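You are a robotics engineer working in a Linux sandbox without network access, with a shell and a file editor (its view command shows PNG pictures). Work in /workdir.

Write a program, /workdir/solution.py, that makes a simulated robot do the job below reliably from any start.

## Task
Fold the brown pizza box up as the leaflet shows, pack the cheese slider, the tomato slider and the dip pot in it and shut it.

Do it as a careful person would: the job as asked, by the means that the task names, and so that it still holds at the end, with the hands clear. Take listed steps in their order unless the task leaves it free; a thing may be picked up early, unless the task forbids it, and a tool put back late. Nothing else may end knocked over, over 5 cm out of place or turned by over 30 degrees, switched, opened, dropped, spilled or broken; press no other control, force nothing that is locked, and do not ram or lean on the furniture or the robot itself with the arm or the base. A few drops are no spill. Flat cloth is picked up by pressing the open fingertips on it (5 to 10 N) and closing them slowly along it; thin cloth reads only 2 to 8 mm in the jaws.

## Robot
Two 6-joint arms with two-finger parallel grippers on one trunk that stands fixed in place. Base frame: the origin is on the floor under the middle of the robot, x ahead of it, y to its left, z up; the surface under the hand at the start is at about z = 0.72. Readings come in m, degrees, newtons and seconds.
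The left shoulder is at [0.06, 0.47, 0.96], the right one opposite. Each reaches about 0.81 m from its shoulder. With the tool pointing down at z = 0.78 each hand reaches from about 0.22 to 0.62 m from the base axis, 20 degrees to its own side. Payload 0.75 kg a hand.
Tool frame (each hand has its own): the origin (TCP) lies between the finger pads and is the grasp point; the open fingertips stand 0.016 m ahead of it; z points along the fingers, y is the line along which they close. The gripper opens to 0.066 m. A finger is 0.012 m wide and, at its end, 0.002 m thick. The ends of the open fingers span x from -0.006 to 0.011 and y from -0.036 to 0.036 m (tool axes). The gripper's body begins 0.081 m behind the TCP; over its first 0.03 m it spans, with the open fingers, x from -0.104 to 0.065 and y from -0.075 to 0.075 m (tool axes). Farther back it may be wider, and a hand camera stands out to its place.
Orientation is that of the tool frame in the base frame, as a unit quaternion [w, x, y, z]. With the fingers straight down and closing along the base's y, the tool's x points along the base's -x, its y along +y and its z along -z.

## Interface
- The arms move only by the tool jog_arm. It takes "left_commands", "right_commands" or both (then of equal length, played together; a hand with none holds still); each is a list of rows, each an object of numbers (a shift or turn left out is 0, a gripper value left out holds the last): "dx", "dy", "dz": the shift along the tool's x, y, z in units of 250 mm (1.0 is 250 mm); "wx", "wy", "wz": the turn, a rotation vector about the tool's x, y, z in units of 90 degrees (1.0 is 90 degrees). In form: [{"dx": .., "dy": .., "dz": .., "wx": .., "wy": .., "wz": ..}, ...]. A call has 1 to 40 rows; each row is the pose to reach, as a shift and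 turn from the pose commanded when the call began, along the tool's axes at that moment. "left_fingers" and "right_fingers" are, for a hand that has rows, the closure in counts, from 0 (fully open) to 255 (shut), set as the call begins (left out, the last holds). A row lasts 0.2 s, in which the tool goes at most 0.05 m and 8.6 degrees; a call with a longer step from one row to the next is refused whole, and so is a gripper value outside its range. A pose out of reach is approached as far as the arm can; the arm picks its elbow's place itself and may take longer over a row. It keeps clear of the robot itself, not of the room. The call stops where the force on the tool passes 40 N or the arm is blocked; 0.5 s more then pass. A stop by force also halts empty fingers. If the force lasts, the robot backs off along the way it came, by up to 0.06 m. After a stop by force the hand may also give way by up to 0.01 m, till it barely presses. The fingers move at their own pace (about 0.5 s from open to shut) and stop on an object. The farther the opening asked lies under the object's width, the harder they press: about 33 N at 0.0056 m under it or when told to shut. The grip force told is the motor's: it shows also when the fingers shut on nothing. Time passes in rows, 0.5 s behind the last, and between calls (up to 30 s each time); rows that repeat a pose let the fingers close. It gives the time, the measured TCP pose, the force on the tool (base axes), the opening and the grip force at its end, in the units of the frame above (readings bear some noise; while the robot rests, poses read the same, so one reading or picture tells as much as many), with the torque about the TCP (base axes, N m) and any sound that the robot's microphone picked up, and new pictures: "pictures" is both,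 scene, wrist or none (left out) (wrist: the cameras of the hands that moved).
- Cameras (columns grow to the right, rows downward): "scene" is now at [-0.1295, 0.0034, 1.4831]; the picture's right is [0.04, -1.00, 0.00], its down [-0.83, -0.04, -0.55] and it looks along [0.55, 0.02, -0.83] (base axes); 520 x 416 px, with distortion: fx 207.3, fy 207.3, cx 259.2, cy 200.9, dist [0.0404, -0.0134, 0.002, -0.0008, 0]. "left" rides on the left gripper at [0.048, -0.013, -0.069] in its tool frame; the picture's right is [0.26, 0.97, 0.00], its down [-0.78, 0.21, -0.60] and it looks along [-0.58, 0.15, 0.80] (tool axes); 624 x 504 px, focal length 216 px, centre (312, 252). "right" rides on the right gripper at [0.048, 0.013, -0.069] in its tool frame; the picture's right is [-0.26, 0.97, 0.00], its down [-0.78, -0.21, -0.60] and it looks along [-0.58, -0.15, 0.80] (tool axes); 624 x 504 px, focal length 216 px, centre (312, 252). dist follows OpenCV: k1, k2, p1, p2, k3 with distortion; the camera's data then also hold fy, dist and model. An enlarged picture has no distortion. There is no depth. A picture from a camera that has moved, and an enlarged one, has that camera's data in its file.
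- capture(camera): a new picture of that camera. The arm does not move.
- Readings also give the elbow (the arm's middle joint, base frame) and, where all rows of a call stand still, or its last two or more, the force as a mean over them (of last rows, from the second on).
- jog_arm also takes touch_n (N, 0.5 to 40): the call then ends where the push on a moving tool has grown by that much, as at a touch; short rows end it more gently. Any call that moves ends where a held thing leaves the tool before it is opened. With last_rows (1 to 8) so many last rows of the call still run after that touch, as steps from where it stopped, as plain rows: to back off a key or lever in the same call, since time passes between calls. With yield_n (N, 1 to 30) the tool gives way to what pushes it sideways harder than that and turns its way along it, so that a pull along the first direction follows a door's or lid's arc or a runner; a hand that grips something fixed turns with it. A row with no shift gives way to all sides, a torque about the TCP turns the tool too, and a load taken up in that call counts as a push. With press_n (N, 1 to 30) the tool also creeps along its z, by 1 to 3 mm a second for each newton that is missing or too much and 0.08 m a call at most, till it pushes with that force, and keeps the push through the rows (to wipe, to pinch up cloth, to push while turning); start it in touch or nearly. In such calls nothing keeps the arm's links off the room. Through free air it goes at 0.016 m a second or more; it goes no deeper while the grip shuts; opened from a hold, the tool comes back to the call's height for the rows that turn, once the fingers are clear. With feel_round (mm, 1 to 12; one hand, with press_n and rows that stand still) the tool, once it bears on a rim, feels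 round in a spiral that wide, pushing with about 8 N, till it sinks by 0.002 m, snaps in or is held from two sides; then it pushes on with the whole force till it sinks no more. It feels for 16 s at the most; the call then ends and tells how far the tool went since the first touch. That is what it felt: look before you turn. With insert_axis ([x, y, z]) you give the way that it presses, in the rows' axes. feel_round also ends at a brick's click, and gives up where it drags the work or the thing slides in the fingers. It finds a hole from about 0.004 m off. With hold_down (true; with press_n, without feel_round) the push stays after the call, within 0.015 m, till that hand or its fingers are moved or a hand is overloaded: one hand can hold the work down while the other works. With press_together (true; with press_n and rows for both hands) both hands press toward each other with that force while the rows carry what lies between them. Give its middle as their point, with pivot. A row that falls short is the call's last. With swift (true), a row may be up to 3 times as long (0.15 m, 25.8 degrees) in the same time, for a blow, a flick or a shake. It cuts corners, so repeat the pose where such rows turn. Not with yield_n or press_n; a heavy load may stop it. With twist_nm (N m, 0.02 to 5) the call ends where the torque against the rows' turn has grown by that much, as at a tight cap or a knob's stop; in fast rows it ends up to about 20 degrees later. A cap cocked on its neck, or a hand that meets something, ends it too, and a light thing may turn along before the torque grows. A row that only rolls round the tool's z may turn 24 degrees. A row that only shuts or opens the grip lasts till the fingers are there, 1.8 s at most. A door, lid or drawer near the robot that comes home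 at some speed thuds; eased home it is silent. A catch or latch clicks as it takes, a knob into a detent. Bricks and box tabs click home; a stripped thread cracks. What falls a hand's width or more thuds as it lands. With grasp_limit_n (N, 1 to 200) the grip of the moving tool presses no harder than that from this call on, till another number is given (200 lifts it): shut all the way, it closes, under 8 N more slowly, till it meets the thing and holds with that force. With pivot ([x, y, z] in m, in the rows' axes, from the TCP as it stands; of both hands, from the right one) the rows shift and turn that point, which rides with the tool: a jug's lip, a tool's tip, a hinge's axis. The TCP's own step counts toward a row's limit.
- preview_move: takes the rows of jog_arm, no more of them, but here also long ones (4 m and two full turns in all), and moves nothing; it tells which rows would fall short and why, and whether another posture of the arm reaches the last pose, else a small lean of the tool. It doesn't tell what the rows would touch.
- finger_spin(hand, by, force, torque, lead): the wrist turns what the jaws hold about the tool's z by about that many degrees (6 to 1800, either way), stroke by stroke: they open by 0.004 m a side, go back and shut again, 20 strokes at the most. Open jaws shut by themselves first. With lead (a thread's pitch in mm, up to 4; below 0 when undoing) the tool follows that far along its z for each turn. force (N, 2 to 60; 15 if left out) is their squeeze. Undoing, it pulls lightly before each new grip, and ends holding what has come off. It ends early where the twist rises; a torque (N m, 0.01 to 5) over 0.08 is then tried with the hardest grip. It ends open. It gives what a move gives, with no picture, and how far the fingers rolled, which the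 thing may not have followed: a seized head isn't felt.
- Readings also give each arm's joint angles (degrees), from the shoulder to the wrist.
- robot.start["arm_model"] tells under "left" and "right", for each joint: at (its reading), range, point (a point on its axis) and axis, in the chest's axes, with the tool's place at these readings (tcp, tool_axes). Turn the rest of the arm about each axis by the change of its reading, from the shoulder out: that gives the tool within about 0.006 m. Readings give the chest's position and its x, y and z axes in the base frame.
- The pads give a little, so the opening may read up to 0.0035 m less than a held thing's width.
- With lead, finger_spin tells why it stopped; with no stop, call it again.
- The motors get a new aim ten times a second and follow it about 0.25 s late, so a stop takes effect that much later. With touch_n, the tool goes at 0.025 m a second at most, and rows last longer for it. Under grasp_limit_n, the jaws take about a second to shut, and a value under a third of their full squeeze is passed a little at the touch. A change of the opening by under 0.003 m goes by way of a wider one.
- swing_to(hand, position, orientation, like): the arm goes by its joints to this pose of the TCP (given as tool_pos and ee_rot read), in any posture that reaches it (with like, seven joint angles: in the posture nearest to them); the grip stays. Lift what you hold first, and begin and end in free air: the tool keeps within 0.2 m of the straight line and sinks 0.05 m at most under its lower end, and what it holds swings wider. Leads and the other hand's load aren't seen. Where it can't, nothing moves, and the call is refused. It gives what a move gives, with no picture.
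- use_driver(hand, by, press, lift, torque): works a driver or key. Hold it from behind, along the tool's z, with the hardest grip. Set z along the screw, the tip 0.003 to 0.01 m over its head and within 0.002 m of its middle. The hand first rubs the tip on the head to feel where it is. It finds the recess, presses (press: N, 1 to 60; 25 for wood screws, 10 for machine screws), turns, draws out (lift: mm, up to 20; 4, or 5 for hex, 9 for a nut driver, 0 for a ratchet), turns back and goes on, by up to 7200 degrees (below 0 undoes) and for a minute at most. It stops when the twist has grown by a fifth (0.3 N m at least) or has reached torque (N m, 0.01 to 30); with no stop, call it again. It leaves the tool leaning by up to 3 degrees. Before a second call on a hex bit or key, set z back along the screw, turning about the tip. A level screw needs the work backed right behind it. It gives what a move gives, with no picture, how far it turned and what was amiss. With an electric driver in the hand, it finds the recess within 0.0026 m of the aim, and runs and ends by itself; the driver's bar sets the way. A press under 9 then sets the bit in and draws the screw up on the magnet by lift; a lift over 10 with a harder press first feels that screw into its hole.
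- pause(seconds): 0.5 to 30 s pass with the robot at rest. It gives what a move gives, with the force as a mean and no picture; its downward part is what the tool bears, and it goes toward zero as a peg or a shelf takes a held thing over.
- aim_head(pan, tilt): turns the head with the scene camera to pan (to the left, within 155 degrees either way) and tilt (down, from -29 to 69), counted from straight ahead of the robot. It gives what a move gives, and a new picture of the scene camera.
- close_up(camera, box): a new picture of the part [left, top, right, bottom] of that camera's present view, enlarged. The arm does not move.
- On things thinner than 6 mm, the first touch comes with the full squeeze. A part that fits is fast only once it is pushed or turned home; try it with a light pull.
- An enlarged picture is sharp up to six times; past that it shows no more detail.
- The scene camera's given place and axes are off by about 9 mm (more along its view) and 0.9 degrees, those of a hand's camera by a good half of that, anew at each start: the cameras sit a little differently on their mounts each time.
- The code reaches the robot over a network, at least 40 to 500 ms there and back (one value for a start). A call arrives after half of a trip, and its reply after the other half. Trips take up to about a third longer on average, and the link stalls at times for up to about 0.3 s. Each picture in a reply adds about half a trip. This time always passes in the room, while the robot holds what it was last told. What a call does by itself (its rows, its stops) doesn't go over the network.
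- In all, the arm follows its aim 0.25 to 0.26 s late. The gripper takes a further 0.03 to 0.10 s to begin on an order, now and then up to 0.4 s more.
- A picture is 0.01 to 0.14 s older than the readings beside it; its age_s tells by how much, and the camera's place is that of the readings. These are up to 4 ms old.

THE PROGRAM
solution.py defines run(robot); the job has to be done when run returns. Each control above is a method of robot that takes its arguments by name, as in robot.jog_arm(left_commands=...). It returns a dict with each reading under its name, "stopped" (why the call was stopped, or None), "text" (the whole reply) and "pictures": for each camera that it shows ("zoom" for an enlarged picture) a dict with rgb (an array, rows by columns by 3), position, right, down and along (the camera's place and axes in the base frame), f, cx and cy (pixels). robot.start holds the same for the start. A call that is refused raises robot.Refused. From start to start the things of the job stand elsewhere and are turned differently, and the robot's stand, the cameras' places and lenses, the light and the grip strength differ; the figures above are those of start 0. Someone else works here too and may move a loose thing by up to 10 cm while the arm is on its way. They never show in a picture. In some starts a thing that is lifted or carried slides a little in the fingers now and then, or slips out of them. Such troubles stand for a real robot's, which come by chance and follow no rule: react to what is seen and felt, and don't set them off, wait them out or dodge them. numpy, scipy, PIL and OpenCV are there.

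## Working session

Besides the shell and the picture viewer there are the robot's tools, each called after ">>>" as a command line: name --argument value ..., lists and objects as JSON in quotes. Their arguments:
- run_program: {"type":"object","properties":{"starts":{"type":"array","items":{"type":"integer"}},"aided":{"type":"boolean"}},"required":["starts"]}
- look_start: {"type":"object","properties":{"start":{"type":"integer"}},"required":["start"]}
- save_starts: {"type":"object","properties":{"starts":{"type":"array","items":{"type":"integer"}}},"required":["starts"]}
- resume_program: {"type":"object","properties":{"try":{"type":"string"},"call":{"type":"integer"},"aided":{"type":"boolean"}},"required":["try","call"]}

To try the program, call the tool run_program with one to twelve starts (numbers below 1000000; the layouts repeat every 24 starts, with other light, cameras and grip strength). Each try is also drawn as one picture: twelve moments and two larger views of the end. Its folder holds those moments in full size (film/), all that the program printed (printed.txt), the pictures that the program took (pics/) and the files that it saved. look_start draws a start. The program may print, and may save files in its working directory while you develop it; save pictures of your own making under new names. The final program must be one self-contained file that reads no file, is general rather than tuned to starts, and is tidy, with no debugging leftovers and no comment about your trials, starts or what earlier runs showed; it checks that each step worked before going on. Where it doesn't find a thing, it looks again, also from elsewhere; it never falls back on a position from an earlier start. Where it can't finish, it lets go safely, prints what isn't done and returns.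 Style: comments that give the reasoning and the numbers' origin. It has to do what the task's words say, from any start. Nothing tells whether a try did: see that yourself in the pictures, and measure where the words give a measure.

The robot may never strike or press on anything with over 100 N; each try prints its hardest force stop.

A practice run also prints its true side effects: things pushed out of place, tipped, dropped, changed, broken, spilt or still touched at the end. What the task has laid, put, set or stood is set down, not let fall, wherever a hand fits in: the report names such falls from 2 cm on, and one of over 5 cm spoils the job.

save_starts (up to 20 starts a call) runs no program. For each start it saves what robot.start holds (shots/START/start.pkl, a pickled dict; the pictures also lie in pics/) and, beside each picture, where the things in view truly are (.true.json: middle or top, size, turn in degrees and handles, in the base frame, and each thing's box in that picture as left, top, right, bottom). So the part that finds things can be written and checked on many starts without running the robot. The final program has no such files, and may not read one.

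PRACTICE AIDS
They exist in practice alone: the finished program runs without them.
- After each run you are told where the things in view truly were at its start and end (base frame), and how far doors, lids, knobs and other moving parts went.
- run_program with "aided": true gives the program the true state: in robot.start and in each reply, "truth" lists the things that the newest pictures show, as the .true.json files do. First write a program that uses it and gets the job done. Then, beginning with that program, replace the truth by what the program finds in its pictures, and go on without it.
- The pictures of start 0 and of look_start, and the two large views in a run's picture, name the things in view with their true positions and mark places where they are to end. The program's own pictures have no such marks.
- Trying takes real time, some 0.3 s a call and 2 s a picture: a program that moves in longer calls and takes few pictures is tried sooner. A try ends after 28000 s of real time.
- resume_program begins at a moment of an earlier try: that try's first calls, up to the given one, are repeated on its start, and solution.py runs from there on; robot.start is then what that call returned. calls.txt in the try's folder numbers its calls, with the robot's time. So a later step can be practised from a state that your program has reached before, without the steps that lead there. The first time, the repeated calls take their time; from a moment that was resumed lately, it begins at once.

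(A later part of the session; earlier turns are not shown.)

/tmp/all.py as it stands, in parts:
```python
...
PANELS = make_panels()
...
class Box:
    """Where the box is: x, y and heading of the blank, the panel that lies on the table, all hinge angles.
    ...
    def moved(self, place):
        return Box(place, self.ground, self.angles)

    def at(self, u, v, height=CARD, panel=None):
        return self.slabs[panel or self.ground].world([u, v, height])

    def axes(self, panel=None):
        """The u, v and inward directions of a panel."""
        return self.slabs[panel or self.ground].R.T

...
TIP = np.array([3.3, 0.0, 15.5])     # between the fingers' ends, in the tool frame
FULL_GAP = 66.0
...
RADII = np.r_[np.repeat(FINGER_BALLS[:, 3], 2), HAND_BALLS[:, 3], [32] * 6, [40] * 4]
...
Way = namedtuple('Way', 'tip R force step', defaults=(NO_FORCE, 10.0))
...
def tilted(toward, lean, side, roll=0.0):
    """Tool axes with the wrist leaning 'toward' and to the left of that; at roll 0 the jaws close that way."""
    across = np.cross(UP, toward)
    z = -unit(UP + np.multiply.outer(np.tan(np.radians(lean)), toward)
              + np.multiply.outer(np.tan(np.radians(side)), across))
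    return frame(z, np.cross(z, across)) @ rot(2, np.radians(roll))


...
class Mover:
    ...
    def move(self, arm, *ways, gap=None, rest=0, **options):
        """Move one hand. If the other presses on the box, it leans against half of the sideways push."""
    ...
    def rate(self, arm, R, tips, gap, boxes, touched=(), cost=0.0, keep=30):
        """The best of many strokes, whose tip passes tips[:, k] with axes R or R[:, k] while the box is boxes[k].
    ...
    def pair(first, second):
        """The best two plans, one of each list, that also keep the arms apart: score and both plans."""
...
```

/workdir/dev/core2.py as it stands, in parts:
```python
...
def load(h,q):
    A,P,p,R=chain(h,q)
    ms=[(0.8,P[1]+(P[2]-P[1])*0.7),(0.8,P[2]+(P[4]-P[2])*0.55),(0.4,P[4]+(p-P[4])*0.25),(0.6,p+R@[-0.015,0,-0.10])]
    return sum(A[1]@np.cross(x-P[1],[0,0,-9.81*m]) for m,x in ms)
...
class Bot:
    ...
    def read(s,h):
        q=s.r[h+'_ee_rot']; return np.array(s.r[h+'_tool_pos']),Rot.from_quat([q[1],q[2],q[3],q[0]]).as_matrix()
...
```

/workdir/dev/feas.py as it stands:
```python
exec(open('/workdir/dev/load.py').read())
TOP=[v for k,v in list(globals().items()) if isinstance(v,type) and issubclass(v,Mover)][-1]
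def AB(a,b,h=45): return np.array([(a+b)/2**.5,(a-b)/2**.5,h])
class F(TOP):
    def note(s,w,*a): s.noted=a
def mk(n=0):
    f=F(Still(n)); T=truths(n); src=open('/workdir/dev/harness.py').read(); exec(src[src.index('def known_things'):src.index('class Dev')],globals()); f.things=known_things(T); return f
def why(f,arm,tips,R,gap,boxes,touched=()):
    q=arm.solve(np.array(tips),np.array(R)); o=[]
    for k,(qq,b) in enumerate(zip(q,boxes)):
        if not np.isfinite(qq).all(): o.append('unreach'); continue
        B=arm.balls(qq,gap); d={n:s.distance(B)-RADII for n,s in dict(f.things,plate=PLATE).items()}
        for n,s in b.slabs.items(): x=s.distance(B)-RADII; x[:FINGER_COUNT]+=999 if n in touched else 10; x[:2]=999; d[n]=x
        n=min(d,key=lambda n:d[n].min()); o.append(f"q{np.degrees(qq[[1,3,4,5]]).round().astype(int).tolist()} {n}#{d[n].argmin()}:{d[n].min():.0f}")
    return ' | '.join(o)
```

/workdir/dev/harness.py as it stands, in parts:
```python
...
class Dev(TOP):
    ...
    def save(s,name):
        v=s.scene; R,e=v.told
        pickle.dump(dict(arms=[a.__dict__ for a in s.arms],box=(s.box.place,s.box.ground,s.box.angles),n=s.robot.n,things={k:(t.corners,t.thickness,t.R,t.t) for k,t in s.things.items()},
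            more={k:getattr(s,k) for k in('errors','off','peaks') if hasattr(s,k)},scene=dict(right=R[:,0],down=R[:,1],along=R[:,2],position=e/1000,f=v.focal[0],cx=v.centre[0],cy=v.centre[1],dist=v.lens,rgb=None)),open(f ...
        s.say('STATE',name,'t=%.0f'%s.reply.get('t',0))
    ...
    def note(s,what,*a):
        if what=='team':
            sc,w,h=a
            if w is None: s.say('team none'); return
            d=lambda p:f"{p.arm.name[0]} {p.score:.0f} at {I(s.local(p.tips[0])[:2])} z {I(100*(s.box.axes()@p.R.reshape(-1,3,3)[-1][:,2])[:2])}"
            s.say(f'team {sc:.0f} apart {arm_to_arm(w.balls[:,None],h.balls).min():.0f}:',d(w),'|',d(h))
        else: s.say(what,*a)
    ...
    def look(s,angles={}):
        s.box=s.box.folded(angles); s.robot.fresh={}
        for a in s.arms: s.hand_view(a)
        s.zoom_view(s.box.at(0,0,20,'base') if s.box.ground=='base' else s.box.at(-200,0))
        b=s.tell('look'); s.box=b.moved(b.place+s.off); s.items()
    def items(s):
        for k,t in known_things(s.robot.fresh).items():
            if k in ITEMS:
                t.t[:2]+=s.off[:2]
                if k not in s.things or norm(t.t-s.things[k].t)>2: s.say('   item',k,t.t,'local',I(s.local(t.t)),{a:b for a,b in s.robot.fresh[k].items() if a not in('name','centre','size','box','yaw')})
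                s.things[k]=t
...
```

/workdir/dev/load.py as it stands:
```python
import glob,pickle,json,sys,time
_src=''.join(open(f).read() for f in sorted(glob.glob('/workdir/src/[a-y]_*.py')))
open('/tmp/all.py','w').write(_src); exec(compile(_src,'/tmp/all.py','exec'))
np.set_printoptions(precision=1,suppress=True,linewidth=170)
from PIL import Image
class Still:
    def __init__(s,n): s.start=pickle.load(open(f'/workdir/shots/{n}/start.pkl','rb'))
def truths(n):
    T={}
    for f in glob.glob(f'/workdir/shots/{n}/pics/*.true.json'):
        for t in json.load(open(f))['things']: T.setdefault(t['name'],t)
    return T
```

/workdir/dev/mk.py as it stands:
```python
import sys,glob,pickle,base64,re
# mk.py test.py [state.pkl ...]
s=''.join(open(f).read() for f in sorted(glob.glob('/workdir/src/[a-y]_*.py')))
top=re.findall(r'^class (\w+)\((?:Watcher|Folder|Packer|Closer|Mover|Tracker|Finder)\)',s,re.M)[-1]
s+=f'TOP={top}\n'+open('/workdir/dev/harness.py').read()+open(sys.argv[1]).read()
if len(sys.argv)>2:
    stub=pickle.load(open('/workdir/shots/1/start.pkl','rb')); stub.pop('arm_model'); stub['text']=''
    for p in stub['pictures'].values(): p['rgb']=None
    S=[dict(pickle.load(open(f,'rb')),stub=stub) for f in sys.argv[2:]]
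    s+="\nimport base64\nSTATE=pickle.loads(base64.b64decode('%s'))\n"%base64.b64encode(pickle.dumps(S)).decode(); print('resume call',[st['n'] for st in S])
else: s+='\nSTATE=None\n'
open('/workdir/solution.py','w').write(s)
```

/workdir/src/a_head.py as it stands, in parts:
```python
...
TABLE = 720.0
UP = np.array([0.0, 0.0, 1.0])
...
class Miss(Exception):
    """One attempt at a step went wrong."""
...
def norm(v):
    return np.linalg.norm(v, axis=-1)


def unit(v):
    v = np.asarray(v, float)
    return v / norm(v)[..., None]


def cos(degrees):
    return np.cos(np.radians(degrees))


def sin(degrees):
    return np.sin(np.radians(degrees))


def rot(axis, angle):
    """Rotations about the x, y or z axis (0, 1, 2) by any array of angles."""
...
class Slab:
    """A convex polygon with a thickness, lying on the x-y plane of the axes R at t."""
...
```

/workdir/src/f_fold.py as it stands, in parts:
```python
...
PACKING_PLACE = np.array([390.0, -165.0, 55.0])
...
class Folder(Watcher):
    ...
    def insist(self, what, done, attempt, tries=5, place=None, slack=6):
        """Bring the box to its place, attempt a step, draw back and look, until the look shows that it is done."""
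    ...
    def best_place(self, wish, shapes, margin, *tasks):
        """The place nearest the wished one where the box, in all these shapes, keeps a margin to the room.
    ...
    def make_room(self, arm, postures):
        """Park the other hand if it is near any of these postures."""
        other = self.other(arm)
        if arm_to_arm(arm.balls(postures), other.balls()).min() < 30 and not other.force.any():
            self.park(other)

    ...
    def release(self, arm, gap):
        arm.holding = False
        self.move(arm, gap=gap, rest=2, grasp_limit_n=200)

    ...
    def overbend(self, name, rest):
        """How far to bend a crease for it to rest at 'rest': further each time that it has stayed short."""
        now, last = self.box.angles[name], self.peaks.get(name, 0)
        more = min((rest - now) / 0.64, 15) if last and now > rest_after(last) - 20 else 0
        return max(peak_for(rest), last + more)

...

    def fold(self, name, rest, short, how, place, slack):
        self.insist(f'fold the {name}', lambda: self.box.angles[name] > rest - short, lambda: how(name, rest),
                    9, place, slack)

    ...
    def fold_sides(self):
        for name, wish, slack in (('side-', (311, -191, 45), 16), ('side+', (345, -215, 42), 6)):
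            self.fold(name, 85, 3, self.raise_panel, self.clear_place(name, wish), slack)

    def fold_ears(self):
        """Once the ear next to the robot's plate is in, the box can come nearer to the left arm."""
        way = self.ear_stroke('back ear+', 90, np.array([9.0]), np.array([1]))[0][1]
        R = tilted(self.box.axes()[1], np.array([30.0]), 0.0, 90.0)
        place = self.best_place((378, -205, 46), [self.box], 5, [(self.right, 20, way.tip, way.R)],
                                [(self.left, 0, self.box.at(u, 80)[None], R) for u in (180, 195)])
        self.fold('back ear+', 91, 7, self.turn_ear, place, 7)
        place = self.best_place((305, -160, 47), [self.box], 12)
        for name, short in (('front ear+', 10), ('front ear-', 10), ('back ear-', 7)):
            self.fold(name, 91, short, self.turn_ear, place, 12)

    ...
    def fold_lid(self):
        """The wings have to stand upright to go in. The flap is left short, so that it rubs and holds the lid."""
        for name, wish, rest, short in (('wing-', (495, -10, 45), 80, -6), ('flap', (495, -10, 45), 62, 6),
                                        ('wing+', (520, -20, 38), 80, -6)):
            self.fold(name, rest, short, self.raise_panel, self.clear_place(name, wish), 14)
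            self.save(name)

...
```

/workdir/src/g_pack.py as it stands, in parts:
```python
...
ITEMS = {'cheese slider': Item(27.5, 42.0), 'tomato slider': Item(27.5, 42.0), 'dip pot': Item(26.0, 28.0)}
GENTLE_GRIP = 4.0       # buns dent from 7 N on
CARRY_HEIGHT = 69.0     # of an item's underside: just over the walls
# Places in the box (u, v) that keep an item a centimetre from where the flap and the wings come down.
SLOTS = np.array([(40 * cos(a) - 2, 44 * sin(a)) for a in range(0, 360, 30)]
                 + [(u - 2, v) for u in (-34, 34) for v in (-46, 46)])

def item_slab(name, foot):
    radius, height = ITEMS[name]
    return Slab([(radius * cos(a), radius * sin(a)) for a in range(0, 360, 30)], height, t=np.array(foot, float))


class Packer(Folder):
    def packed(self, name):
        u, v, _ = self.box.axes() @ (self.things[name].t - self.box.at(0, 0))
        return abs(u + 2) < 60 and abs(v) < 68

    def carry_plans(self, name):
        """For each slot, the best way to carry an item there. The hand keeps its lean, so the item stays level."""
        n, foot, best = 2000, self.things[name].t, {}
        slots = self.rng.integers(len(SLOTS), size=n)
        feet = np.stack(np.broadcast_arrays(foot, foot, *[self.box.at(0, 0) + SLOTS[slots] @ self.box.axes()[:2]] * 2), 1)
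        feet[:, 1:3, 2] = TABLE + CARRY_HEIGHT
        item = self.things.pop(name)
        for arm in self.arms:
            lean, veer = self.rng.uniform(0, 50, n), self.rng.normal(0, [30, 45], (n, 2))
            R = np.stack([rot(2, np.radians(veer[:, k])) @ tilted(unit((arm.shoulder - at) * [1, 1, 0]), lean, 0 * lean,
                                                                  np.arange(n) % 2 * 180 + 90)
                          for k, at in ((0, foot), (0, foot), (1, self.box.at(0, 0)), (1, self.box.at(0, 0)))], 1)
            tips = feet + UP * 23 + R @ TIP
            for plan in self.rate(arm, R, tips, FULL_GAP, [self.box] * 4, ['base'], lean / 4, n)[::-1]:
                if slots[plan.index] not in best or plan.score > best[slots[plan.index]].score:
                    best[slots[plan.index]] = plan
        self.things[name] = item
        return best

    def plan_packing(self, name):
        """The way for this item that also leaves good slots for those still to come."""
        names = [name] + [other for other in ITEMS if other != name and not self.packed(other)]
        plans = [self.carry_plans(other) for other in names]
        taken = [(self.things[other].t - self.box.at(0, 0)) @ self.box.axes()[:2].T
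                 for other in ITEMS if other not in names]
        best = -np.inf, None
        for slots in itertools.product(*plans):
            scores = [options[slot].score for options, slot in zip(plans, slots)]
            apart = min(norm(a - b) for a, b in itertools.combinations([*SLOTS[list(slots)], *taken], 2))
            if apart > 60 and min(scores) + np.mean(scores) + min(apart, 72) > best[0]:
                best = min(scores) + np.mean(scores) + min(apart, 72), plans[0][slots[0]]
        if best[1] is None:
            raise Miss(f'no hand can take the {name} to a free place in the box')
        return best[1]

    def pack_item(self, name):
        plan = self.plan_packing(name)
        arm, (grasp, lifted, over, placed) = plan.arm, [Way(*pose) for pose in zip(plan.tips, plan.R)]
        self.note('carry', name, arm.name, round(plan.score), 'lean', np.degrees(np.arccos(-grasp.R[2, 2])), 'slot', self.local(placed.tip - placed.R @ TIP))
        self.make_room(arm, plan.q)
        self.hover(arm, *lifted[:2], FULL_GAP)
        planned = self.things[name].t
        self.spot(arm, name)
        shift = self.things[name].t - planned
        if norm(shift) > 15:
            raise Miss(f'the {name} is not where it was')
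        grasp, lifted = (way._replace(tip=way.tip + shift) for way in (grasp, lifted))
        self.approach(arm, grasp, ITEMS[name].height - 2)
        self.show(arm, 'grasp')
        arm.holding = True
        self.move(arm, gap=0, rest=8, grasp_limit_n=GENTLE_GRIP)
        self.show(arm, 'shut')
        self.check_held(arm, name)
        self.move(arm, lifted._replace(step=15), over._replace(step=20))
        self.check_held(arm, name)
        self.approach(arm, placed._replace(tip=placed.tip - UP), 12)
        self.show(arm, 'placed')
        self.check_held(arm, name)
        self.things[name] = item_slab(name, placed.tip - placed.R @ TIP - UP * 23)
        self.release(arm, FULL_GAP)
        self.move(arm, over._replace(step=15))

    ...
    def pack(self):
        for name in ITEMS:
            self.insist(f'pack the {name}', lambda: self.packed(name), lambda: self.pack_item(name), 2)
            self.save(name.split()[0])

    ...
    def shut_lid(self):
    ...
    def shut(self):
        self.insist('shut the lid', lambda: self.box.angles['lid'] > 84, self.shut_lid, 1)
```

```bash
cd /workdir; python3 - <<'E'
p='src/f_fold.py'; s=open(p).read()
def rep(a,b,n=1):
    global s
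    assert s.count(a)>=1,a
    s=s.replace(a,b,n)
rep("more = min((rest - now) / 0.64, 15) if","more = np.clip((rest - now) / 0.64, 6, 15) if")
rep('''    def fold(self, name, rest, short, how, place, slack):
        self.insist(f'fold the {name}', lambda: self.box.angles[name] > rest - short, lambda: how(name, rest),
                    9, place, slack)''','''    def fold(self, name, rest, least, how, place, slack):
        self.insist(f'fold the {name}', lambda: self.box.angles[name] > least, lambda: how(name, rest), 9, place, slack)''')
rep("self.fold(name, 85, 3,","self.fold(name, 85, 82,")
rep("self.fold('back ear+', 91, 7,","self.fold('back ear+', 91, 84,")
rep("for name, short in (('front ear+', 10), ('front ear-', 10), ('back ear-', 7)):\n            self.fold(name, 91, short,","for name, least in (('front ear+', 81), ('front ear-', 81), ('back ear-', 84)):\n            self.fold(name, 91, least,")
rep('''for name, wish, rest, short in (('wing-', (495, -10, 45), 80, -6), ('flap', (495, -10, 45), 62, 6),
                                        ('wing+', (520, -20, 38), 80, -6)):
            self.fold(name, rest, short,''','''for name, wish, rest, least in (('wing-', (495, -10, 45), 80, 86), ('flap', (495, -10, 45), 62, 55),
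                                        ('wing+', (520, -20, 38), 80, 86)):
            self.fold(name, rest, least,''')
open(p,'w').write(s)
E
cat > dev/t2.py <<'E'
def test(d):
    d.fine=0; d.look()
    if d.box.ground=='lid':
        d.fold_lid()
        d.insist('set down', lambda: d.box.ground=='base', d.rock_down, 1)
        d.save('down')
    d.pack(); d.fine=2
    d.shut()
E
sed -i "s/^G\['Dev'\].look=.*/G['Dev'].look=lambda s,angles={},*a,**k: setattr(s,'box',s.box.folded({n:a+12*(n[:4]=='wing' and 70<a<86) for n,a in s.box.angles.items()}))\nG['Dev'].check_edge=G['Dev'].check_held=lambda *a:None/" dev/crash.py
python3 dev/mk.py dev/t2.py runs/048_start20/state_wing-.pkl; time N=200 python3 dev/crash.py | cut -c1-250 | head -90
```

```text
resume call [298]
Trouble on the way to pack the cheese slider: no hand can take the cheese slider to a free place in the box
Trouble on the way to pack the cheese slider: no hand can take the cheese slider to a free place in the box
298 STATE wing- t=0
298 team 53 apart 54: r 20 at [-356 -32] z [26 26] | l 3 at [-180 -12] z [2 -70]
305   lift r tip [-325 -38 36] err [16 -1 6] ff [9 -0 -3] F [-0 0 1] gap 40.0 grip 0.1
310   flap r tip [-330 -35 30] err [10 -3 7] ff [5 0 -1] F [-0 0 1] gap 40.0 grip 0.1
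311   flap r tip [-283 -34 45] err [6 -2 3] ff [5 -0 -2] F [-0 0 1] gap 40.0 grip 0.1
314 STATE flap t=51
314 hold 30 right
318   pinch r tip [42 6 127] err [0 0 1] ff [0 0 0] F [-0 0 1] gap 2.0 grip 0.1
321 team 72 apart 30: l 12 at [-216 125] z [-26 -30] | r 29 at [-236 -28] z [15 17]
329   lift l tip [-193 92 50] err [18 -18 21] ff [0 -9 -3] F [-0 1 0] gap 40.0 grip 0.0
334   wing+ l tip [-202 94 43] err [14 -16 21] ff [0 -6 -1] F [-0 1 0] gap 40.0 grip 0.0
335   wing+ l tip [-203 51 29] err [13 -0 -5] ff [0 -5 -6] F [-0 1 0] gap 40.0 grip 0.0
338 STATE wing+ t=118
338 down [(array([520., -20.,  38.]), 30), (array([507. , -34.5,  39.7]), 27), (array([487.5, -56.2,  42.2]), 20), (array([ 457.2, -111.4,   48.8]), 11), (array([ 443.7, -117.1,   51.8]), 11), (array(
338 hold 26 right
343   pinch r tip [50 23 114] err [1 -6 0] ff [0 0 0] F [-0 -0 1] gap 2.0 grip 0.1
347 STATE down t=142
347 miss pack the cheese slider no hand can take the cheese slider to a free place in the box
347 miss pack the cheese slider no hand can take the cheese slider to a free place in the box
347 Traceback (most recent call last):
  File "/workdir/solution.py", line 1754, in run
    try: test(d)
         ~~~~^^^
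  File "/workdir/solution.py", line 1764, in test
    d.pack(); d.fine=2
    ~~~~~~^^
  File "/workdir/solution.py", line 1580, in pack
    self.insist(f'pack the {name}', lambda: self.packed(name), lambda: self.pack_item(name), 2)
    ~~~~~~~~~~~^^^^^^^^^^^^^^^^^^^^^^^^^^^^^^^^^^^^^^^^^^^^^^^^^^^^^^^^^^^^^^^^^^^^^^^^^^^^^^^^
  File "/workdir/solution.py", line 958, in insist
    raise GiveUp(f'could not {what}')
GiveUp: could not pack the cheese slider

347 END t=142

real	0m11.273s
user	0m10.662s
sys	0m0.676s
```

```bash
cd /workdir; python3 - <<'E'
p='src/g_pack.py'; s=open(p).read()
s=s.replace("""        item = self.things.pop(name)
""","""        things = self.things
        self.things = {other: slab for other, slab in things.items() if other not in (name, 'tray')}
""").replace("        self.things[name] = item\n","        self.things = things\n")
open(p,'w').write(s)
E
cat > /tmp/f.py <<'E'
exec(open('/workdir/dev/feas.py').read())
import os
A={n:90 for n in PANELS if n not in('base','lid')}|{'back wall':39,'flap':68}
for n in map(int,sys.argv[1:]):
    f=mk(n); f.box=Box((450,-100,45),'base',A); t=time.time()
    if 'tray' not in f.things or not all(k in f.things for k in ITEMS): print(n,'missing',list(f.things)); continue
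    f.box=f.box.moved(f.best_place(PACKING_PLACE,[f.box],12)); o=f'{n} {f.box.place} '
    for name in ITEMS:
        try: p=f.plan_packing(name)
        except Miss as m: o+=str(m); break
        foot=p.tips[-1]-p.R[-1]@TIP-UP*23; f.things[name]=item_slab(name,foot)
        o+=f"| {p.arm.name[0]} {p.score:.0f} lean {np.degrees(np.arccos(-p.R[0,2,2])):.0f} {(f.box.axes()@(foot-f.box.at(0,0)))[:2].round()} "
    def team(options):
        sc,w,h=max((f.pair(*x) for x in options),key=lambda x:x[0]); raise Miss(f'close {sc:.0f} '+(f'{w.score:.0f} {h.score:.0f} along {w.index[1]}' if w else str([(len(a),len(b)) for a,b in options])))
    f.team=team
    try: f.shut_lid()
    except Miss as m: o+=str(m)
    print(o,'%.0fs'%(time.time()-t))
E
python3 /tmp/f.py 20 0 1 2 3 4 5 6 7 8 9 10 11
```

```text
20 [ 392.7 -165.3   55.1] no hand can take the cheese slider to a free place in the boxclose 66 25 19 along -20 1s
0 [ 392.7 -165.3   55.1] | r -16 lean 29 [32. 46.] | r -14 lean 37 [-42.   0.] | r -23 lean 32 [ 32. -46.] close 68 28 9 along -20 2s
1 [ 392.7 -165.3   55.1] no hand can take the cheese slider to a free place in the boxclose 66 25 19 along -20 1s
2 [ 392.7 -165.3   55.1] no hand can take the cheese slider to a free place in the boxclose 66 26 9 along -20 2s
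3 [ 392.7 -165.3   55.1] no hand can take the cheese slider to a free place in the boxclose 66 25 19 along -20 1s
4 [ 392.7 -165.3   55.1] no hand can take the cheese slider to a free place in the boxclose 66 25 19 along -20 1s
5 missing ['cheese slider', 'tomato slider', 'dip pot', 'leaflet']
6 [ 392.7 -165.3   55.1] no hand can take the cheese slider to a free place in the boxclose 66 25 19 along -20 1s
7 missing ['cheese slider', 'tomato slider', 'dip pot', 'leaflet']
8 missing ['cheese slider', 'tomato slider', 'dip pot', 'leaflet']
9 [ 392.7 -165.3   55.1] no hand can take the cheese slider to a free place in the boxclose 66 25 19 along -20 1s
10 [ 392.7 -165.3   55.1] no hand can take the cheese slider to a free place in the boxclose 66 27 9 along -20 1s
11 [ 392.7 -165.3   55.1] no hand can take the cheese slider to a free place in the boxclose 66 25 19 along -20 1s
```

```bash
cd /workdir; cat > /tmp/g.py <<'E'
exec(open('/workdir/dev/feas.py').read())
A={n:90 for n in PANELS if n not in('base','lid')}|{'back wall':39,'flap':68}
f=mk(20); f.box=Box((392,-165,55),'base',A); f.things.pop('tray')
for name in ITEMS:
    it=f.things.pop(name); foot=it.t
    print(name,foot,[round(norm((foot-a.shoulder)[:2])) for a in f.arms])
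    for arm in f.arms:
      for lean in (10,20,30,40,50):
        for roll in (90,270):
            R=[tilted(unit((arm.shoulder-at)*[1,1,0]),lean,0,roll) for at in (foot,f.box.at(0,0))]
            tips=[at+UP*23+r@TIP for at,r in zip((foot,f.box.at(0,-40)),R)]
            w=why(f,arm,tips,R,66,[f.box]*2,['base'])
            if 'unreach' not in w: print('  ',arm.name,lean,roll,w)
    f.things[name]=it
E
python3 /tmp/g.py
```

```text
cheese slider [594.  38. 724.] [687, 737]
   left 50 90 q[61, 0, 4, 0] dip pot#5:8 | q[85, -3, 30, 3] wall top#25:0
   left 50 270 q[61, 0, 4, -180] dip pot#4:9 | q[85, -3, 30, -177] side+#30:-26
   right 50 90 q[74, 0, 19, 0] dip pot#26:-7 | q[37, 170, 35, -177] back ear-#27:-5
   right 50 270 q[74, 0, 19, 180] dip pot#29:-2 | q[37, 170, 35, 3] lid#30:-25
tomato slider [656. 101. 724.] [701, 825]
   left 50 90 q[64, 0, 7, 0] cheese slider#7:-1 | q[85, -3, 30, 3] wall top#25:0
   left 50 270 q[64, 0, 7, -180] cheese slider#6:-1 | q[85, -3, 30, -177] side+#30:-26
dip pot [532. -24. 724.] [683, 649]
   left 50 90 q[61, 0, 3, 0] cheese slider#6:7 | q[85, -3, 30, 3] wall top#25:0
   left 50 270 q[61, 0, 3, 180] cheese slider#7:7 | q[85, -3, 30, -177] side+#30:-26
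   right 20 90 q[65, 0, 51, 0] wall top#27:23 | q[34, 7, 16, -12] side-#7:8
   right 20 270 q[65, 0, 51, 180] wall top#30:19 | q[34, 7, 16, 168] side-#6:8
   right 30 90 q[59, 0, 31, 0] front wall#27:7 | q[33, 93, 3, -98] side-#7:9
   right 30 270 q[59, 0, 31, 180] wall top#30:3 | q[33, 93, 3, 82] lid#30:6
   right 40 90 q[56, 0, 13, 0] front wall#27:-7 | q[34, 166, 18, -171] back ear-#27:-2
   right 40 270 q[56, 0, 13, 180] wall top#29:-9 | q[34, 166, 18, 9] lid#30:-18
   right 50 90 q[55, 180, 4, -180] front wall#27:-10 | q[37, 170, 35, -177] back ear-#27:-5
   right 50 270 q[55, 180, 4, 0] inner wall#29:-19 | q[37, 170, 35, 3] lid#30:-25
```

```bash
cd /workdir; cat > /tmp/it.py <<'E'
exec(open('/workdir/dev/feas.py').read())
for n in range(24):
    T=truths(n); f=mk(n); o=f'{n:2d} '
    for k in ITEMS:
        if k in T: c=np.array(T[k]['centre'])*1000; o+=f"{k[:3]} ({c[0]:.0f},{c[1]:4.0f}) L{norm((c-f.left.shoulder)[:2]):.0f} R{norm((c-f.right.shoulder)[:2]):.0f} | "
    print(o,T.get('order tray',{}).get('yaw'))
E
python3 /tmp/it.py; python3 - <<'E'
import pickle
s=pickle.load(open('/workdir/shots/1/start.pkl','rb'))
for j in s['arm_model']['left']['joints']: print(j)
E
```

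```text
 0 che (562, -11) L695 R680 | tom (510,  60) L609 R695 | dip (615, -82) L783 R677 |  36.0
 1 che (539,  97) L607 R742 | tom (487,  27) L615 R655 | dip (592, 168) L612 R831 |  143.0
 2 che (595, 161) L618 R827 | tom (540, 229) L537 R848 | dip (651,  93) L701 R816 |  39.0
 3 che (598, 176) L613 R841 | tom (513, 196) L529 R805 | dip (684, 155) L699 R883 |  77.0
 4 che (595,  89) L657 R774 | tom (540,  20) L658 R686 | dip (650, 157) L668 R861 |  141.0
 5 che (586, 170) L606 R828 | tom (530, 238) L524 R850 | dip (642, 103) L688 R817 |  None
 6 che (552, 115) L607 R764 | tom (499,  44) L612 R676 | dip (604, 186) L614 R852 |  143.0
 7 che (486,  49) L599 R671 | tom (441, 125) L514 R707 | dip (531, -26) L684 R647 |  None
 8 che (638,  99) L687 R811 | tom (580,  33) L679 R723 | dip (696, 166) L705 R899 |  None
 9 che (521, 110) L585 R741 | tom (542, 195) L555 R821 | dip (501,  24) L627 R662 |  -14.0
10 che (517, 159) L553 R777 | tom (577, 223) L573 R865 | dip (457,  95) L546 R691 |  -43.0
11 che (552,  69) L635 R730 | tom (562, 156) L592 R802 | dip (543, -19) L687 R661 |  -6.0
12 che (552, 136) L595 R781 | tom (522,  53) L622 R698 | dip (583, 218) L581 R864 |  None
13 che (607, 176) L621 R846 | tom (650, 253) L629 R933 | dip (564,  99) L626 R760 |  None
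14 che (629, 132) L662 R828 | tom (673, 208) L667 R914 | dip (584,  56) L668 R742 |  None
15 che (592, 201) L596 R856 | tom (622, 284) L592 R940 | dip (563, 118) L614 R774 |  None
16 che (625, 178) L636 R860 | tom (665, 256) L642 R945 | dip (585, 100) L642 R775 |  None
17 che (489,  70) L587 R690 | tom (572,  41) L668 R723 | dip (406,  98) L508 R665 |  -109.0
18 che (612, 164) L631 R841 | tom (696, 190) L695 R917 | dip (528, 137) L574 R766 |  None
19 che (491, 144) L540 R750 | tom (537, 219) L539 R838 | dip (445,  69) L556 R662 |  -32.0
20 che (594,  38) L687 R737 | tom (656, 101) L701 R825 | dip (532, -24) L683 R649 |  -45.0
21 che (516, 122) L574 R747 | tom (497,  36) L616 R669 | dip (536, 208) L543 R828 |  167.0
22 che (500,  97) L577 R718 | tom (588, 107) L641 R782 | dip (413,  88) L520 R660 |  -84.0
23 che (539,  78) L619 R728 | tom (553,  -9) L687 R675 | dip (525, 165) L556 R787 |  -171.0Traceback (most recent call last):
  File "<stdin>", line 3, in <module>
KeyError: 'joints'
```

```bash
cd /workdir; python3 - <<'E'
p='/workdir/dev/load.py'; s=open(p).read()
s=s.replace("    return T","""    if 'order tray' not in T:
        d=np.array(T['tomato slider']['centre'])-T['dip pot']['centre']; T['order tray']=dict(centre=T['cheese slider']['centre'],yaw=np.degrees(np.arctan2(d[1],d[0]))-90)
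    return T""")
open(p,'w').write(s)
E
cat > /tmp/f.py <<'E'
exec(open('/workdir/dev/feas.py').read())
A={n:90 for n in PANELS if n not in('base','lid')}|{'back wall':39,'flap':68}
for n in map(int,sys.argv[1:]):
  for wish in((415,-100,45),(380,-100,60),(345,-100,75)):
    f=mk(n); f.box=Box((450,-100,45),'base',A); t=time.time()
    f.box=f.box.moved(f.best_place(wish,[f.box],12)); o=f'{n} {f.box.place.round()} '
    for name in ITEMS:
        try: p=f.plan_packing(name)
        except Miss as m: o+='NONE '+str([len(f.carry_plans(k)) for k in ITEMS]); break
        foot=p.tips[-1]-p.R[-1]@TIP-UP*23; f.things[name]=item_slab(name,foot)
        o+=f"| {p.arm.name[0]} {p.score:.0f} lean {np.degrees(np.arccos(-p.R[0,2,2])):.0f} "
    def team(options):
        sc,w,h=max((f.pair(*x) for x in options),key=lambda x:x[0]); raise Miss(f' close {sc:.0f} '+(f'{w.score:.0f} {h.score:.0f}' if w else str([(len(a),len(b)) for a,b in options])))
    f.team=team
    try: f.shut_lid()
    except Miss as m: o+=str(m)
    print(o,'%.0fs'%(time.time()-t))
E
python3 /tmp/f.py 20 0 1 3 7 8 > /tmp/o1 & python3 /tmp/f.py 10 11 15 17 18 23 > /tmp/o2; wait; cat /tmp/o1 /tmp/o2
```

```text
20 [ 414. -121.   46.] NONE [4, 0, 16] close 53 19 20 3s
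20 [ 376. -115.   61.] | l -12 lean 41 NONE [16, 1, 15] close 65 22 12 3s
20 [ 344. -102.   75.] | l 1 lean 34 NONE [16, 1, 13] close 28 21 15 3s
0 [ 415. -100.   45.] | r -26 lean 34 | l -21 lean 11 | r -12 lean 34  close 52 4 19 2s
0 [ 380. -100.   60.] | r -26 lean 34 | l 15 lean 17 | r -18 lean 34  close 69 27 13 2s
0 [ 345. -100.   75.] | r 2 lean 38 | l 3 lean 6 | r 5 lean 28  close 24 19 12 3s
1 [ 410. -113.   48.] | l -16 lean 25 NONE [16, 15, 6] close 55 19 18 4s
1 [ 380. -100.   60.] | l 10 lean 17 | r -2 lean 24 NONE [14, 16, 2] close 67 25 12 4s
1 [ 345. -100.   75.] | l 12 lean 9 | r 5 lean 20 NONE [15, 16, 4] close -inf [(30, 100), (30, 100)] 5s
3 [ 415. -100.   45.] NONE [7, 8, 0] close 51 3 19 1s
3 [ 380. -100.   60.] NONE [10, 14, 0] close 69 26 13 2s
3 [ 345. -100.   75.] | l 10 lean 21 NONE [16, 11, 2] close 28 21 16 3s
7 [ 412. -140.   47.] | r -8 lean 26 | l 1 lean 31 | r 11 lean 19  close 56 21 21 2s
7 [ 365. -124.   65.] | r 6 lean 29 | l 10 lean 20 | r 10 lean 19  close 73 28 15 2s
7 [ 345. -100.   75.] | l 22 lean 5 | l 10 lean 26 | r 11 lean 19  close 24 26 12 3s
8 [ 415. -100.   45.] NONE [4, 7, 1] close 51 3 19 1s
8 [ 380. -100.   60.] | l -18 lean 39 NONE [16, 2, 0] close 62 25 12 2s
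8 [ 345. -100.   75.] | l -11 lean 42 NONE [16, 5, 0] close 28 21 16 2s
10 [ 415. -100.   45.] | l -3 lean 39 | l -1 lean 14 NONE [15, 16, 4] close 55 9 16 4s
10 [ 380. -100.   60.] | l 1 lean 37 | l -2 lean 34 | l 0 lean 4  close 69 26 13 3s
10 [ 345. -100.   75.] | l 10 lean 12 | l 23 lean 9 | r -14 lean 35  close 23 18 12 4s
11 [ 412. -129.   47.] | l -20 lean 31 NONE [16, 1, 13] close 60 21 10 3s
11 [ 381. -117.   60.] | l -5 lean 22 NONE [16, 1, 9] close 64 22 12 4s
11 [ 345. -100.   75.] | l 11 lean 20 | l 22 lean 11 | r 4 lean 31  close 24 19 12 3s
15 [ 415. -100.   45.] | l 2 lean 31 NONE [16, 5, 4] close 52 15 18 3s
15 [ 380. -100.   60.] | l -1 lean 37 | l 5 lean 8 | l -16 lean 15  close 69 26 13 2s
15 [ 345. -100.   75.] | l 8 lean 26 | l 11 lean 4 | l -17 lean 23  close 23 18 11 3s
17 [ 414. -103.   46.] | l 13 lean 17 NONE [16, 1, 11] close 53 16 18 3s
17 [ 380. -100.   60.] | l 10 lean 33 | l -2 lean 32 | r -3 lean 25  close 69 27 13 2s
17 [ 345. -100.   75.] | l 22 lean 5 | l 3 lean 30 | r 1 lean 28  close 24 19 12 3s
18 [ 415. -100.   45.] NONE [8, 0, 10] close 51 3 19 1s
18 [ 380. -100.   60.] | l 1 lean 37 NONE [16, 5, 8] close 61 25 12 2s
18 [ 345. -100.   75.] NONE [16, 0, 15] close 23 18 12 2s
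23 [ 411. -109.   47.] | l -2 lean 24 NONE [16, 2, 7] close 55 18 18 3s
23 [ 381. -107.   60.] | l 7 lean 20 NONE [16, 3, 3] close 64 21 12 3s
23 [ 345. -100.   75.] | l 15 lean 14 | r 7 lean 36 NONE [15, 16, 4] close -inf [(30, 100), (30, 100)] 4s
```

```bash
cd /workdir; python3 - <<'E'
p='src/g_pack.py'; s=open(p).read()
a=s.index('    def carry_plans'); b=s.index('    def plan_packing')
s=s[:a]+'''    def grips(self, arm, foot):
        """For each lean and each way round of the hand, its best pose at an item that stands at 'foot'."""
        lean, veer, flip = (a.ravel() for a in np.meshgrid(np.arange(0, 52, 3.0), np.arange(-90, 91, 7.5), (90, 270)))
        R = rot(2, np.radians(veer)) @ tilted(unit((arm.shoulder - foot) * [1, 1, 0]), lean, 0 * lean, flip)
        tips = np.array([foot, [*foot[:2], TABLE + CARRY_HEIGHT]]) + UP * GRIP_HEIGHT + (R @ TIP)[:, None]
        plans = self.rate(arm, R, tips, FULL_GAP, [self.box], ['base'], lean / 6 + abs(veer) / 20, len(R))
        return {(lean[plan.index], flip[plan.index]): plan for plan in plans[::-1]}

    def plan_packing(self, name):
        """The poses at the item and at its slot, chosen so that good slots are left for those still to come.

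        The hand leans alike in both, so the item stays level.
        """
        names = [name] + [other for other in ITEMS if other != name and not self.packed(other)]
        taken = [(self.things[other].t - self.box.at(0, 0)) @ self.box.axes()[:2].T
                 for other in ITEMS if other not in names]
        things, options = self.things, [{} for _ in names]
        for arm in self.arms:
            self.things = {other: slab for other, slab in things.items() if other not in (name, 'tray')}
            places = [self.grips(arm, self.box.at(*slot)) for slot in SLOTS]
            for k, best in enumerate(options):
                self.things = {other: slab for other, slab in things.items() if other not in (*names[:k + 1], 'tray')}
                picks = self.grips(arm, things[names[k]].t)
                for slot, place in enumerate(places):
                    for how in picks.keys() & place.keys():
                        score = min(picks[how].score, place[how].score) + 0.3 * (picks[how].score + place[how].score)
                        if abs(picks[how].q - place[how].q).max() < 2.2 and score > best.get(slot, [-np.inf])[0]:
                            best[slot] = score, picks[how], place[how]
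        self.things, best = things, (-np.inf,)
        for slots in itertools.product(*options):
            scores = [option[slot][0] for option, slot in zip(options, slots)]
            apart = min(norm(a - b) for a, b in itertools.combinations([*SLOTS[list(slots)], *taken], 2))
            if apart > 60 and min(scores) + np.mean(scores) + 2 * min(apart, 72) > best[0]:
                best = min(scores) + np.mean(scores) + 2 * min(apart, 72), *options[0][slots[0]][1:]
        if len(best) == 1:
            raise Miss(f'no hand can take the {name} to a free place in the box ' + str([len(o) for o in options]))
        return best[1:]

'''+s[s.index('    def pack_item'):]
s=s.replace('''        plan = self.plan_packing(name)
        arm, (grasp, lifted, over, placed) = plan.arm, [Way(*pose) for pose in zip(plan.tips, plan.R)]
        self.note('carry', name, arm.name, round(plan.score),''','''        pick, place = self.plan_packing(name)
        arm, (grasp, lifted, placed, over) = pick.arm, [Way(tip, plan.R) for plan in (pick, place) for tip in plan.tips]
        self.note('carry', name, arm.name, round(pick.score), round(place.score),''').replace("self.make_room(arm, plan.q)","self.make_room(arm, np.r_[pick.q, place.q])").replace("UP * 23","UP * GRIP_HEIGHT")
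s=s.replace("CARRY_HEIGHT = ","GRIP_HEIGHT = 23.0      # of the TCP over an item's underside\nCARRY_HEIGHT = ")
s=s.replace('''    radius, height = ITEMS[name]
    return Slab([(radius * cos(a), radius * sin(a)) for''','''    radius, height = ITEMS[name].radius - 3, ITEMS[name].height
    return Slab([(radius * cos(a), radius * sin(a)) for''')
open(p,'w').write(s)
p='/tmp/f.py'; s=open(p).read()
s=s.replace("try: p=f.plan","try: pk,p=f.plan").replace("o+='NONE '+str([len(f.carry_plans(k)) for k in ITEMS])","o+='NONE '+str(m)[-12:]").replace("p.tips[-1]-p.R[-1]@","p.tips[0]-p.R@").replace("{p.score:.0f} lean {np.degrees(np.arccos(-p.R[0,2,2])):.0f}","{pk.score:.0f}/{p.score:.0f} lean {np.degrees(np.arccos(-p.R[2,2])):.0f}").replace("(415,-100,45),(380,-100,60),(345,-100,75)","(380,-100,60),(360,-100,68)")
open(p,'w').write(s)
E
export OMP_NUM_THREADS=1; python3 /tmp/f.py 20 0 1 3 7 8 > /tmp/o1 & python3 /tmp/f.py 10 11 15 17 18 23 > /tmp/o2; wait; cat /tmp/o1 /tmp/o2
```

```text
20 [ 376. -115.   61.] | l 7/12 lean 33 NONE  box [2, 16] close 69 27 12 6s
20 [ 357. -105.   68.] | l 7/12 lean 33 NONE  box [2, 16] close 71 26 14 6s
0 [ 380. -100.   60.] | l 1/7 lean 36 | l 25/4 lean 30 | r 19/11 lean 30  close 67 26 11 8s
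0 [ 360. -100.   68.] | r 6/21 lean 33 | l 26/11 lean 27 | r 19/11 lean 30  close 72 27 15 8s
1 [ 380. -100.   60.] | l 22/23 lean 15 | r 18/17 lean 21 NONE  the box [7] close 66 25 11 8s
1 [ 360. -100.   68.] | l 21/22 lean 12 | r 8/18 lean 21 | l 24/2 lean 33  close 72 26 15 8s
3 [ 380. -100.   60.] | l 26/9 lean 21 | l 23/-20 lean 36 | l 18/-20 lean 39  close 66 25 11 8s
3 [ 360. -100.   68.] | l 26/14 lean 18 | l 24/-8 lean 33 | l 18/-1 lean 39  close 72 26 15 8s
7 [ 365. -124.   65.] | l 27/17 lean 18 NONE  box [6, 16] close 71 27 14 6s
7 [ 351. -106.   69.] | l 27/21 lean 15 | l 23/2 lean 33 | r 16/17 lean 18  close 67 26 11 9s
8 [ 380. -100.   60.] | l 6/6 lean 39 NONE e box [7, 4] close 67 25 11 6s
8 [ 360. -100.   68.] | l 6/10 lean 36 | l 20/-7 lean 33 | l 17/-4 lean 42  close 72 26 16 9s
10 [ 380. -100.   60.] | l 26/10 lean 21 | l 28/9 lean 3 | r 4/-1 lean 33  close 66 25 11 9s
10 [ 360. -100.   68.] | l 28/22 lean 12 | l 24/2 lean 33 | r 14/7 lean 33  close 72 26 16 9s
11 [ 381. -117.   60.] | l 18/18 lean 18 NONE  box [6, 16] close 68 27 11 6s
11 [354. -97.  69.] | l 18/21 lean 18 | l 25/6 lean 30 | r 14/13 lean 24  close 69 26 14 9s
15 [ 380. -100.   60.] | l 21/10 lean 21 | l 25/9 lean 3 NONE  the box [7] close 66 25 11 9s
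15 [ 360. -100.   68.] | l 22/14 lean 18 | l 28/12 lean 18 NONE  the box [7] close 72 26 16 8s
17 [ 380. -100.   60.] | l 28/23 lean 15 | l 21/-23 lean 33 | r 10/10 lean 24  close 66 25 11 8s
17 [ 360. -100.   68.] | l 28/22 lean 12 | l 21/2 lean 33 | r 16/13 lean 24  close 72 27 15 9s
18 [ 380. -100.   60.] | l 24/9 lean 21 | l 16/-20 lean 36 | l 28/9 lean 3  close 66 25 11 8s
18 [ 360. -100.   68.] | l 24/14 lean 18 | l 18/1 lean 36 NONE  the box [6] close 72 26 15 9s
23 [ 381. -107.   60.] | l 25/21 lean 15 | r 5/-9 lean 27 NONE  the box [7] close 68 26 11 9s
23 [ 360. -100.   68.] | l 24/22 lean 12 | r 11/9 lean 30 | l 24/2 lean 33  close 72 27 16 9s
```

```bash
cd /workdir; python3 - <<'E'
p='src/g_pack.py'; s=open(p).read()
a=s.index('    def grips'); b=s.index('    def pack_item')
s=s[:a]+'''    def grips(self, foot, gap, *gone):
        """Either hand's poses at an item that stands at 'foot', worst first; 'index' tells how the item is held."""
        lean, veer, flip = (a.ravel() for a in np.meshgrid(np.arange(0, 50, 3.5), np.arange(-90, 91, 10), (90, 270)))
        things, plans = self.things, []
        self.things = {name: slab for name, slab in things.items() if name not in (*gone, 'tray')}
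        for arm in self.arms:
            R = rot(2, np.radians(veer)) @ tilted(unit((arm.shoulder - foot) * [1, 1, 0]), lean, 0 * lean, flip)
            tips = np.array([foot, [*foot[:2], TABLE + CARRY_HEIGHT]]) + UP * GRIP_HEIGHT + (R @ TIP)[:, None]
            plans += [plan._replace(index=(arm, lean[plan.index], flip[plan.index])) for plan in self.rate(
                arm, R, tips, gap, [self.box], ['base'], lean / 6 + abs(veer) / 20, len(R))][::-1]
        self.things = things
        return plans

    def plan_packing(self, name):
        """The poses at the item and at its slot, chosen so that those still to come find room for the fingers too.

        The hand leans alike in both, so the item stays level.
        """
        names = [name] + [other for other in ITEMS if other != name and not self.packed(other)]
        feet = np.array([self.box.at(*slot) for slot in SLOTS] + [self.things[n].t for n in ITEMS if n not in names])
        picks = [{plan.index: plan for plan in self.grips(self.things[other].t, FULL_GAP, *names[:k + 1])}
                 for k, other in enumerate(names)]
        places, scores, crowding = {}, {}, {}
        for slot, foot in enumerate(feet[:len(SLOTS)]):
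            plans = self.grips(foot, LOOSE_GAP, *ITEMS)
            if plans:
                places[slot] = plans
                scores[slot] = [np.array([min(plan.score, pick[plan.index].score) if plan.index in pick and
                                          abs(plan.q - pick[plan.index].q).max() < 2.2 else -np.inf for plan in plans])
                                for pick in picks]
                balls = np.array([plan.balls[0] for plan in plans])[:, None] - feet[:, None]
                clear = np.maximum(norm(balls[..., :2]) - 27.5, balls[..., 2] - 42) - RADII
                crowding[slot] = 3 * np.maximum(6 - clear.min(-1), 0)
        best, taken = (-np.inf,), list(range(len(SLOTS), len(feet)))
        for slots in itertools.permutations(places, len(names)):
            apart = min(norm(a - b) for a, b in itertools.combinations(feet[[*slots, *taken]], 2))
            if apart > 59:
                values = [scores[slot][k] - crowding[slot][:, [*slots[:k], *taken]].sum(1) for k, slot in enumerate(slots)]
                worth = min(map(max, values)) + np.mean(list(map(max, values))) + 2 * min(apart, 68)
                if worth > best[0]:
                    best = worth, places[slots[0]][values[0].argmax()]
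        if len(best) == 1:
            raise Miss(f'no hand can take the {name} to a free place in the box')
        self.note('worth', round(best[0]))
        return picks[0][best[1].index], best[1]

'''+s[b:]
s=s.replace("GRIP_HEIGHT = 23.0 ","LOOSE_GAP = 62.0        # lets an item go without shoving its neighbours\nGRIP_HEIGHT = 27.0 ")
a=s.index('SLOTS = '); b=s.index('def item_slab')
s=s[:a]+"SLOTS = [(u, v) for u in (-42, -22, -2, 18, 38) for v in (-50, -25, 0, 25, 50)]\n\n\n"+s[b:]
s=s.replace("        self.release(arm, FULL_GAP)\n        self.move(arm, over","        self.release(arm, LOOSE_GAP)\n        self.move(arm, over").replace("min(map(max, values)) + np.mean(list(map(max, values)))","min(map(np.max, values)) + np.mean([value.max() for value in values])")
open(p,'w').write(s)
p='/tmp/f.py'; s=open(p).read()
s=s.replace('o+=f"| {p.arm','o+=f"| w{f.noted[0]-136} {p.arm')
open(p,'w').write(s)
E
export OMP_NUM_THREADS=1; python3 /tmp/f.py 20 0 1 3 7 8 > /tmp/o1 & python3 /tmp/f.py 10 11 15 17 18 23 > /tmp/o2; wait; cat /tmp/o1 /tmp/o2
```

```text
20 [ 376. -115.   61.] | w15 l 8/11 lean 42 | w16 l 15/5 lean 38 | w34 r 17/18 lean 18  close 69 27 12 9s
20 [ 357. -105.   68.] | w17 l 8/12 lean 38 | w18 l 15/6 lean 38 | w33 r 18/17 lean 18  close 71 26 14 9s
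0 [ 380. -100.   60.] | w12 l 3/5 lean 38 | w20 l 24/13 lean 31 | w20 r 20/13 lean 32  close 67 26 11 11s
0 [ 360. -100.   68.] | w25 r 9/9 lean 32 | w39 l 25/22 lean 10 | w37 r 19/18 lean 28  close 72 27 15 10s
1 [ 380. -100.   60.] | w30 l 14/15 lean 35 | w36 r 19/19 lean 24 | w37 l 25/22 lean 10  close 66 25 11 10s
1 [ 360. -100.   68.] | w36 l 18/19 lean 28 | w36 r 19/20 lean 24 | w36 l 25/22 lean 10  close 72 26 15 10s
3 [ 380. -100.   60.] | w6 l 26/6 lean 14 | w6 l 27/15 lean 14 | w-25 l 18/11 lean 38  close 66 25 11 11s
3 [ 360. -100.   68.] | w11 l 26/6 lean 14 | w13 l 30/18 lean 7 | w-19 l 18/17 lean 38  close 72 26 15 11s
7 [ 365. -124.   65.] | w31 r 15/15 lean 28 | w33 l 28/16 lean 18 | w36 r 18/22 lean 18  close 71 27 14 9s
7 [ 351. -106.   69.] | w37 l 25/19 lean 14 | w37 l 24/19 lean 28 | w38 r 19/23 lean 18  close 67 26 11 10s
8 [ 380. -100.   60.] | w-19 l 3/11 lean 49 | w-21 l 19/7 lean 28 | w-30 l 17/-11 lean 42  close 67 25 11 9s
8 [ 360. -100.   68.] | w-14 l 6/17 lean 42 | w-18 l 19/8 lean 28 | w-27 l 15/-10 lean 42  close 72 26 16 9s
10 [ 380. -100.   60.] | w25 l 23/19 lean 32 | w24 l 28/15 lean 18 | w23 l 26/15 lean 14  close 66 25 11 10s
10 [ 360. -100.   68.] | w33 l 24/19 lean 28 | w26 l 29/16 lean 14 | w36 l 30/22 lean 10  close 72 26 16 10s
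11 [ 381. -117.   60.] | w21 l 7/8 lean 46 | w28 l 28/17 lean 14 | w23 r 12/15 lean 21  close 68 27 11 9s
11 [354. -97.  69.] | w36 l 20/18 lean 18 | w29 l 28/13 lean 18 | w35 r 18/18 lean 24  close 69 26 14 10s
15 [ 380. -100.   60.] | w24 l 17/18 lean 32 | w24 l 28/15 lean 18 | w23 l 22/15 lean 14  close 66 25 11 9s
15 [ 360. -100.   68.] | w30 l 23/16 lean 14 | w27 l 24/16 lean 32 | w35 l 25/22 lean 10  close 72 26 16 10s
17 [ 380. -100.   60.] | w25 l 13/17 lean 38 | w22 l 20/10 lean 24 | w24 l 27/15 lean 14  close 66 25 11 11s
17 [ 360. -100.   68.] | w38 l 28/22 lean 10 | w27 l 21/19 lean 32 | w18 l 28/13 lean 18  close 72 27 15 13s
18 [ 380. -100.   60.] | w17 l 23/6 lean 14 | w24 l 18/11 lean 38 | w30 l 27/15 lean 14  close 66 25 11 11s
18 [ 360. -100.   68.] | w30 l 23/15 lean 14 | w22 l 18/17 lean 35 | w36 l 29/22 lean 10  close 72 26 15 10s
23 [ 381. -107.   60.] | w19 l 11/11 lean 42 | w20 r 7/9 lean 28 | w41 l 30/21 lean 10  close 68 26 11 9s
23 [ 360. -100.   68.] | w30 l 25/15 lean 14 | w27 l 18/16 lean 32 | w36 l 30/22 lean 10  close 72 27 16 10s
```

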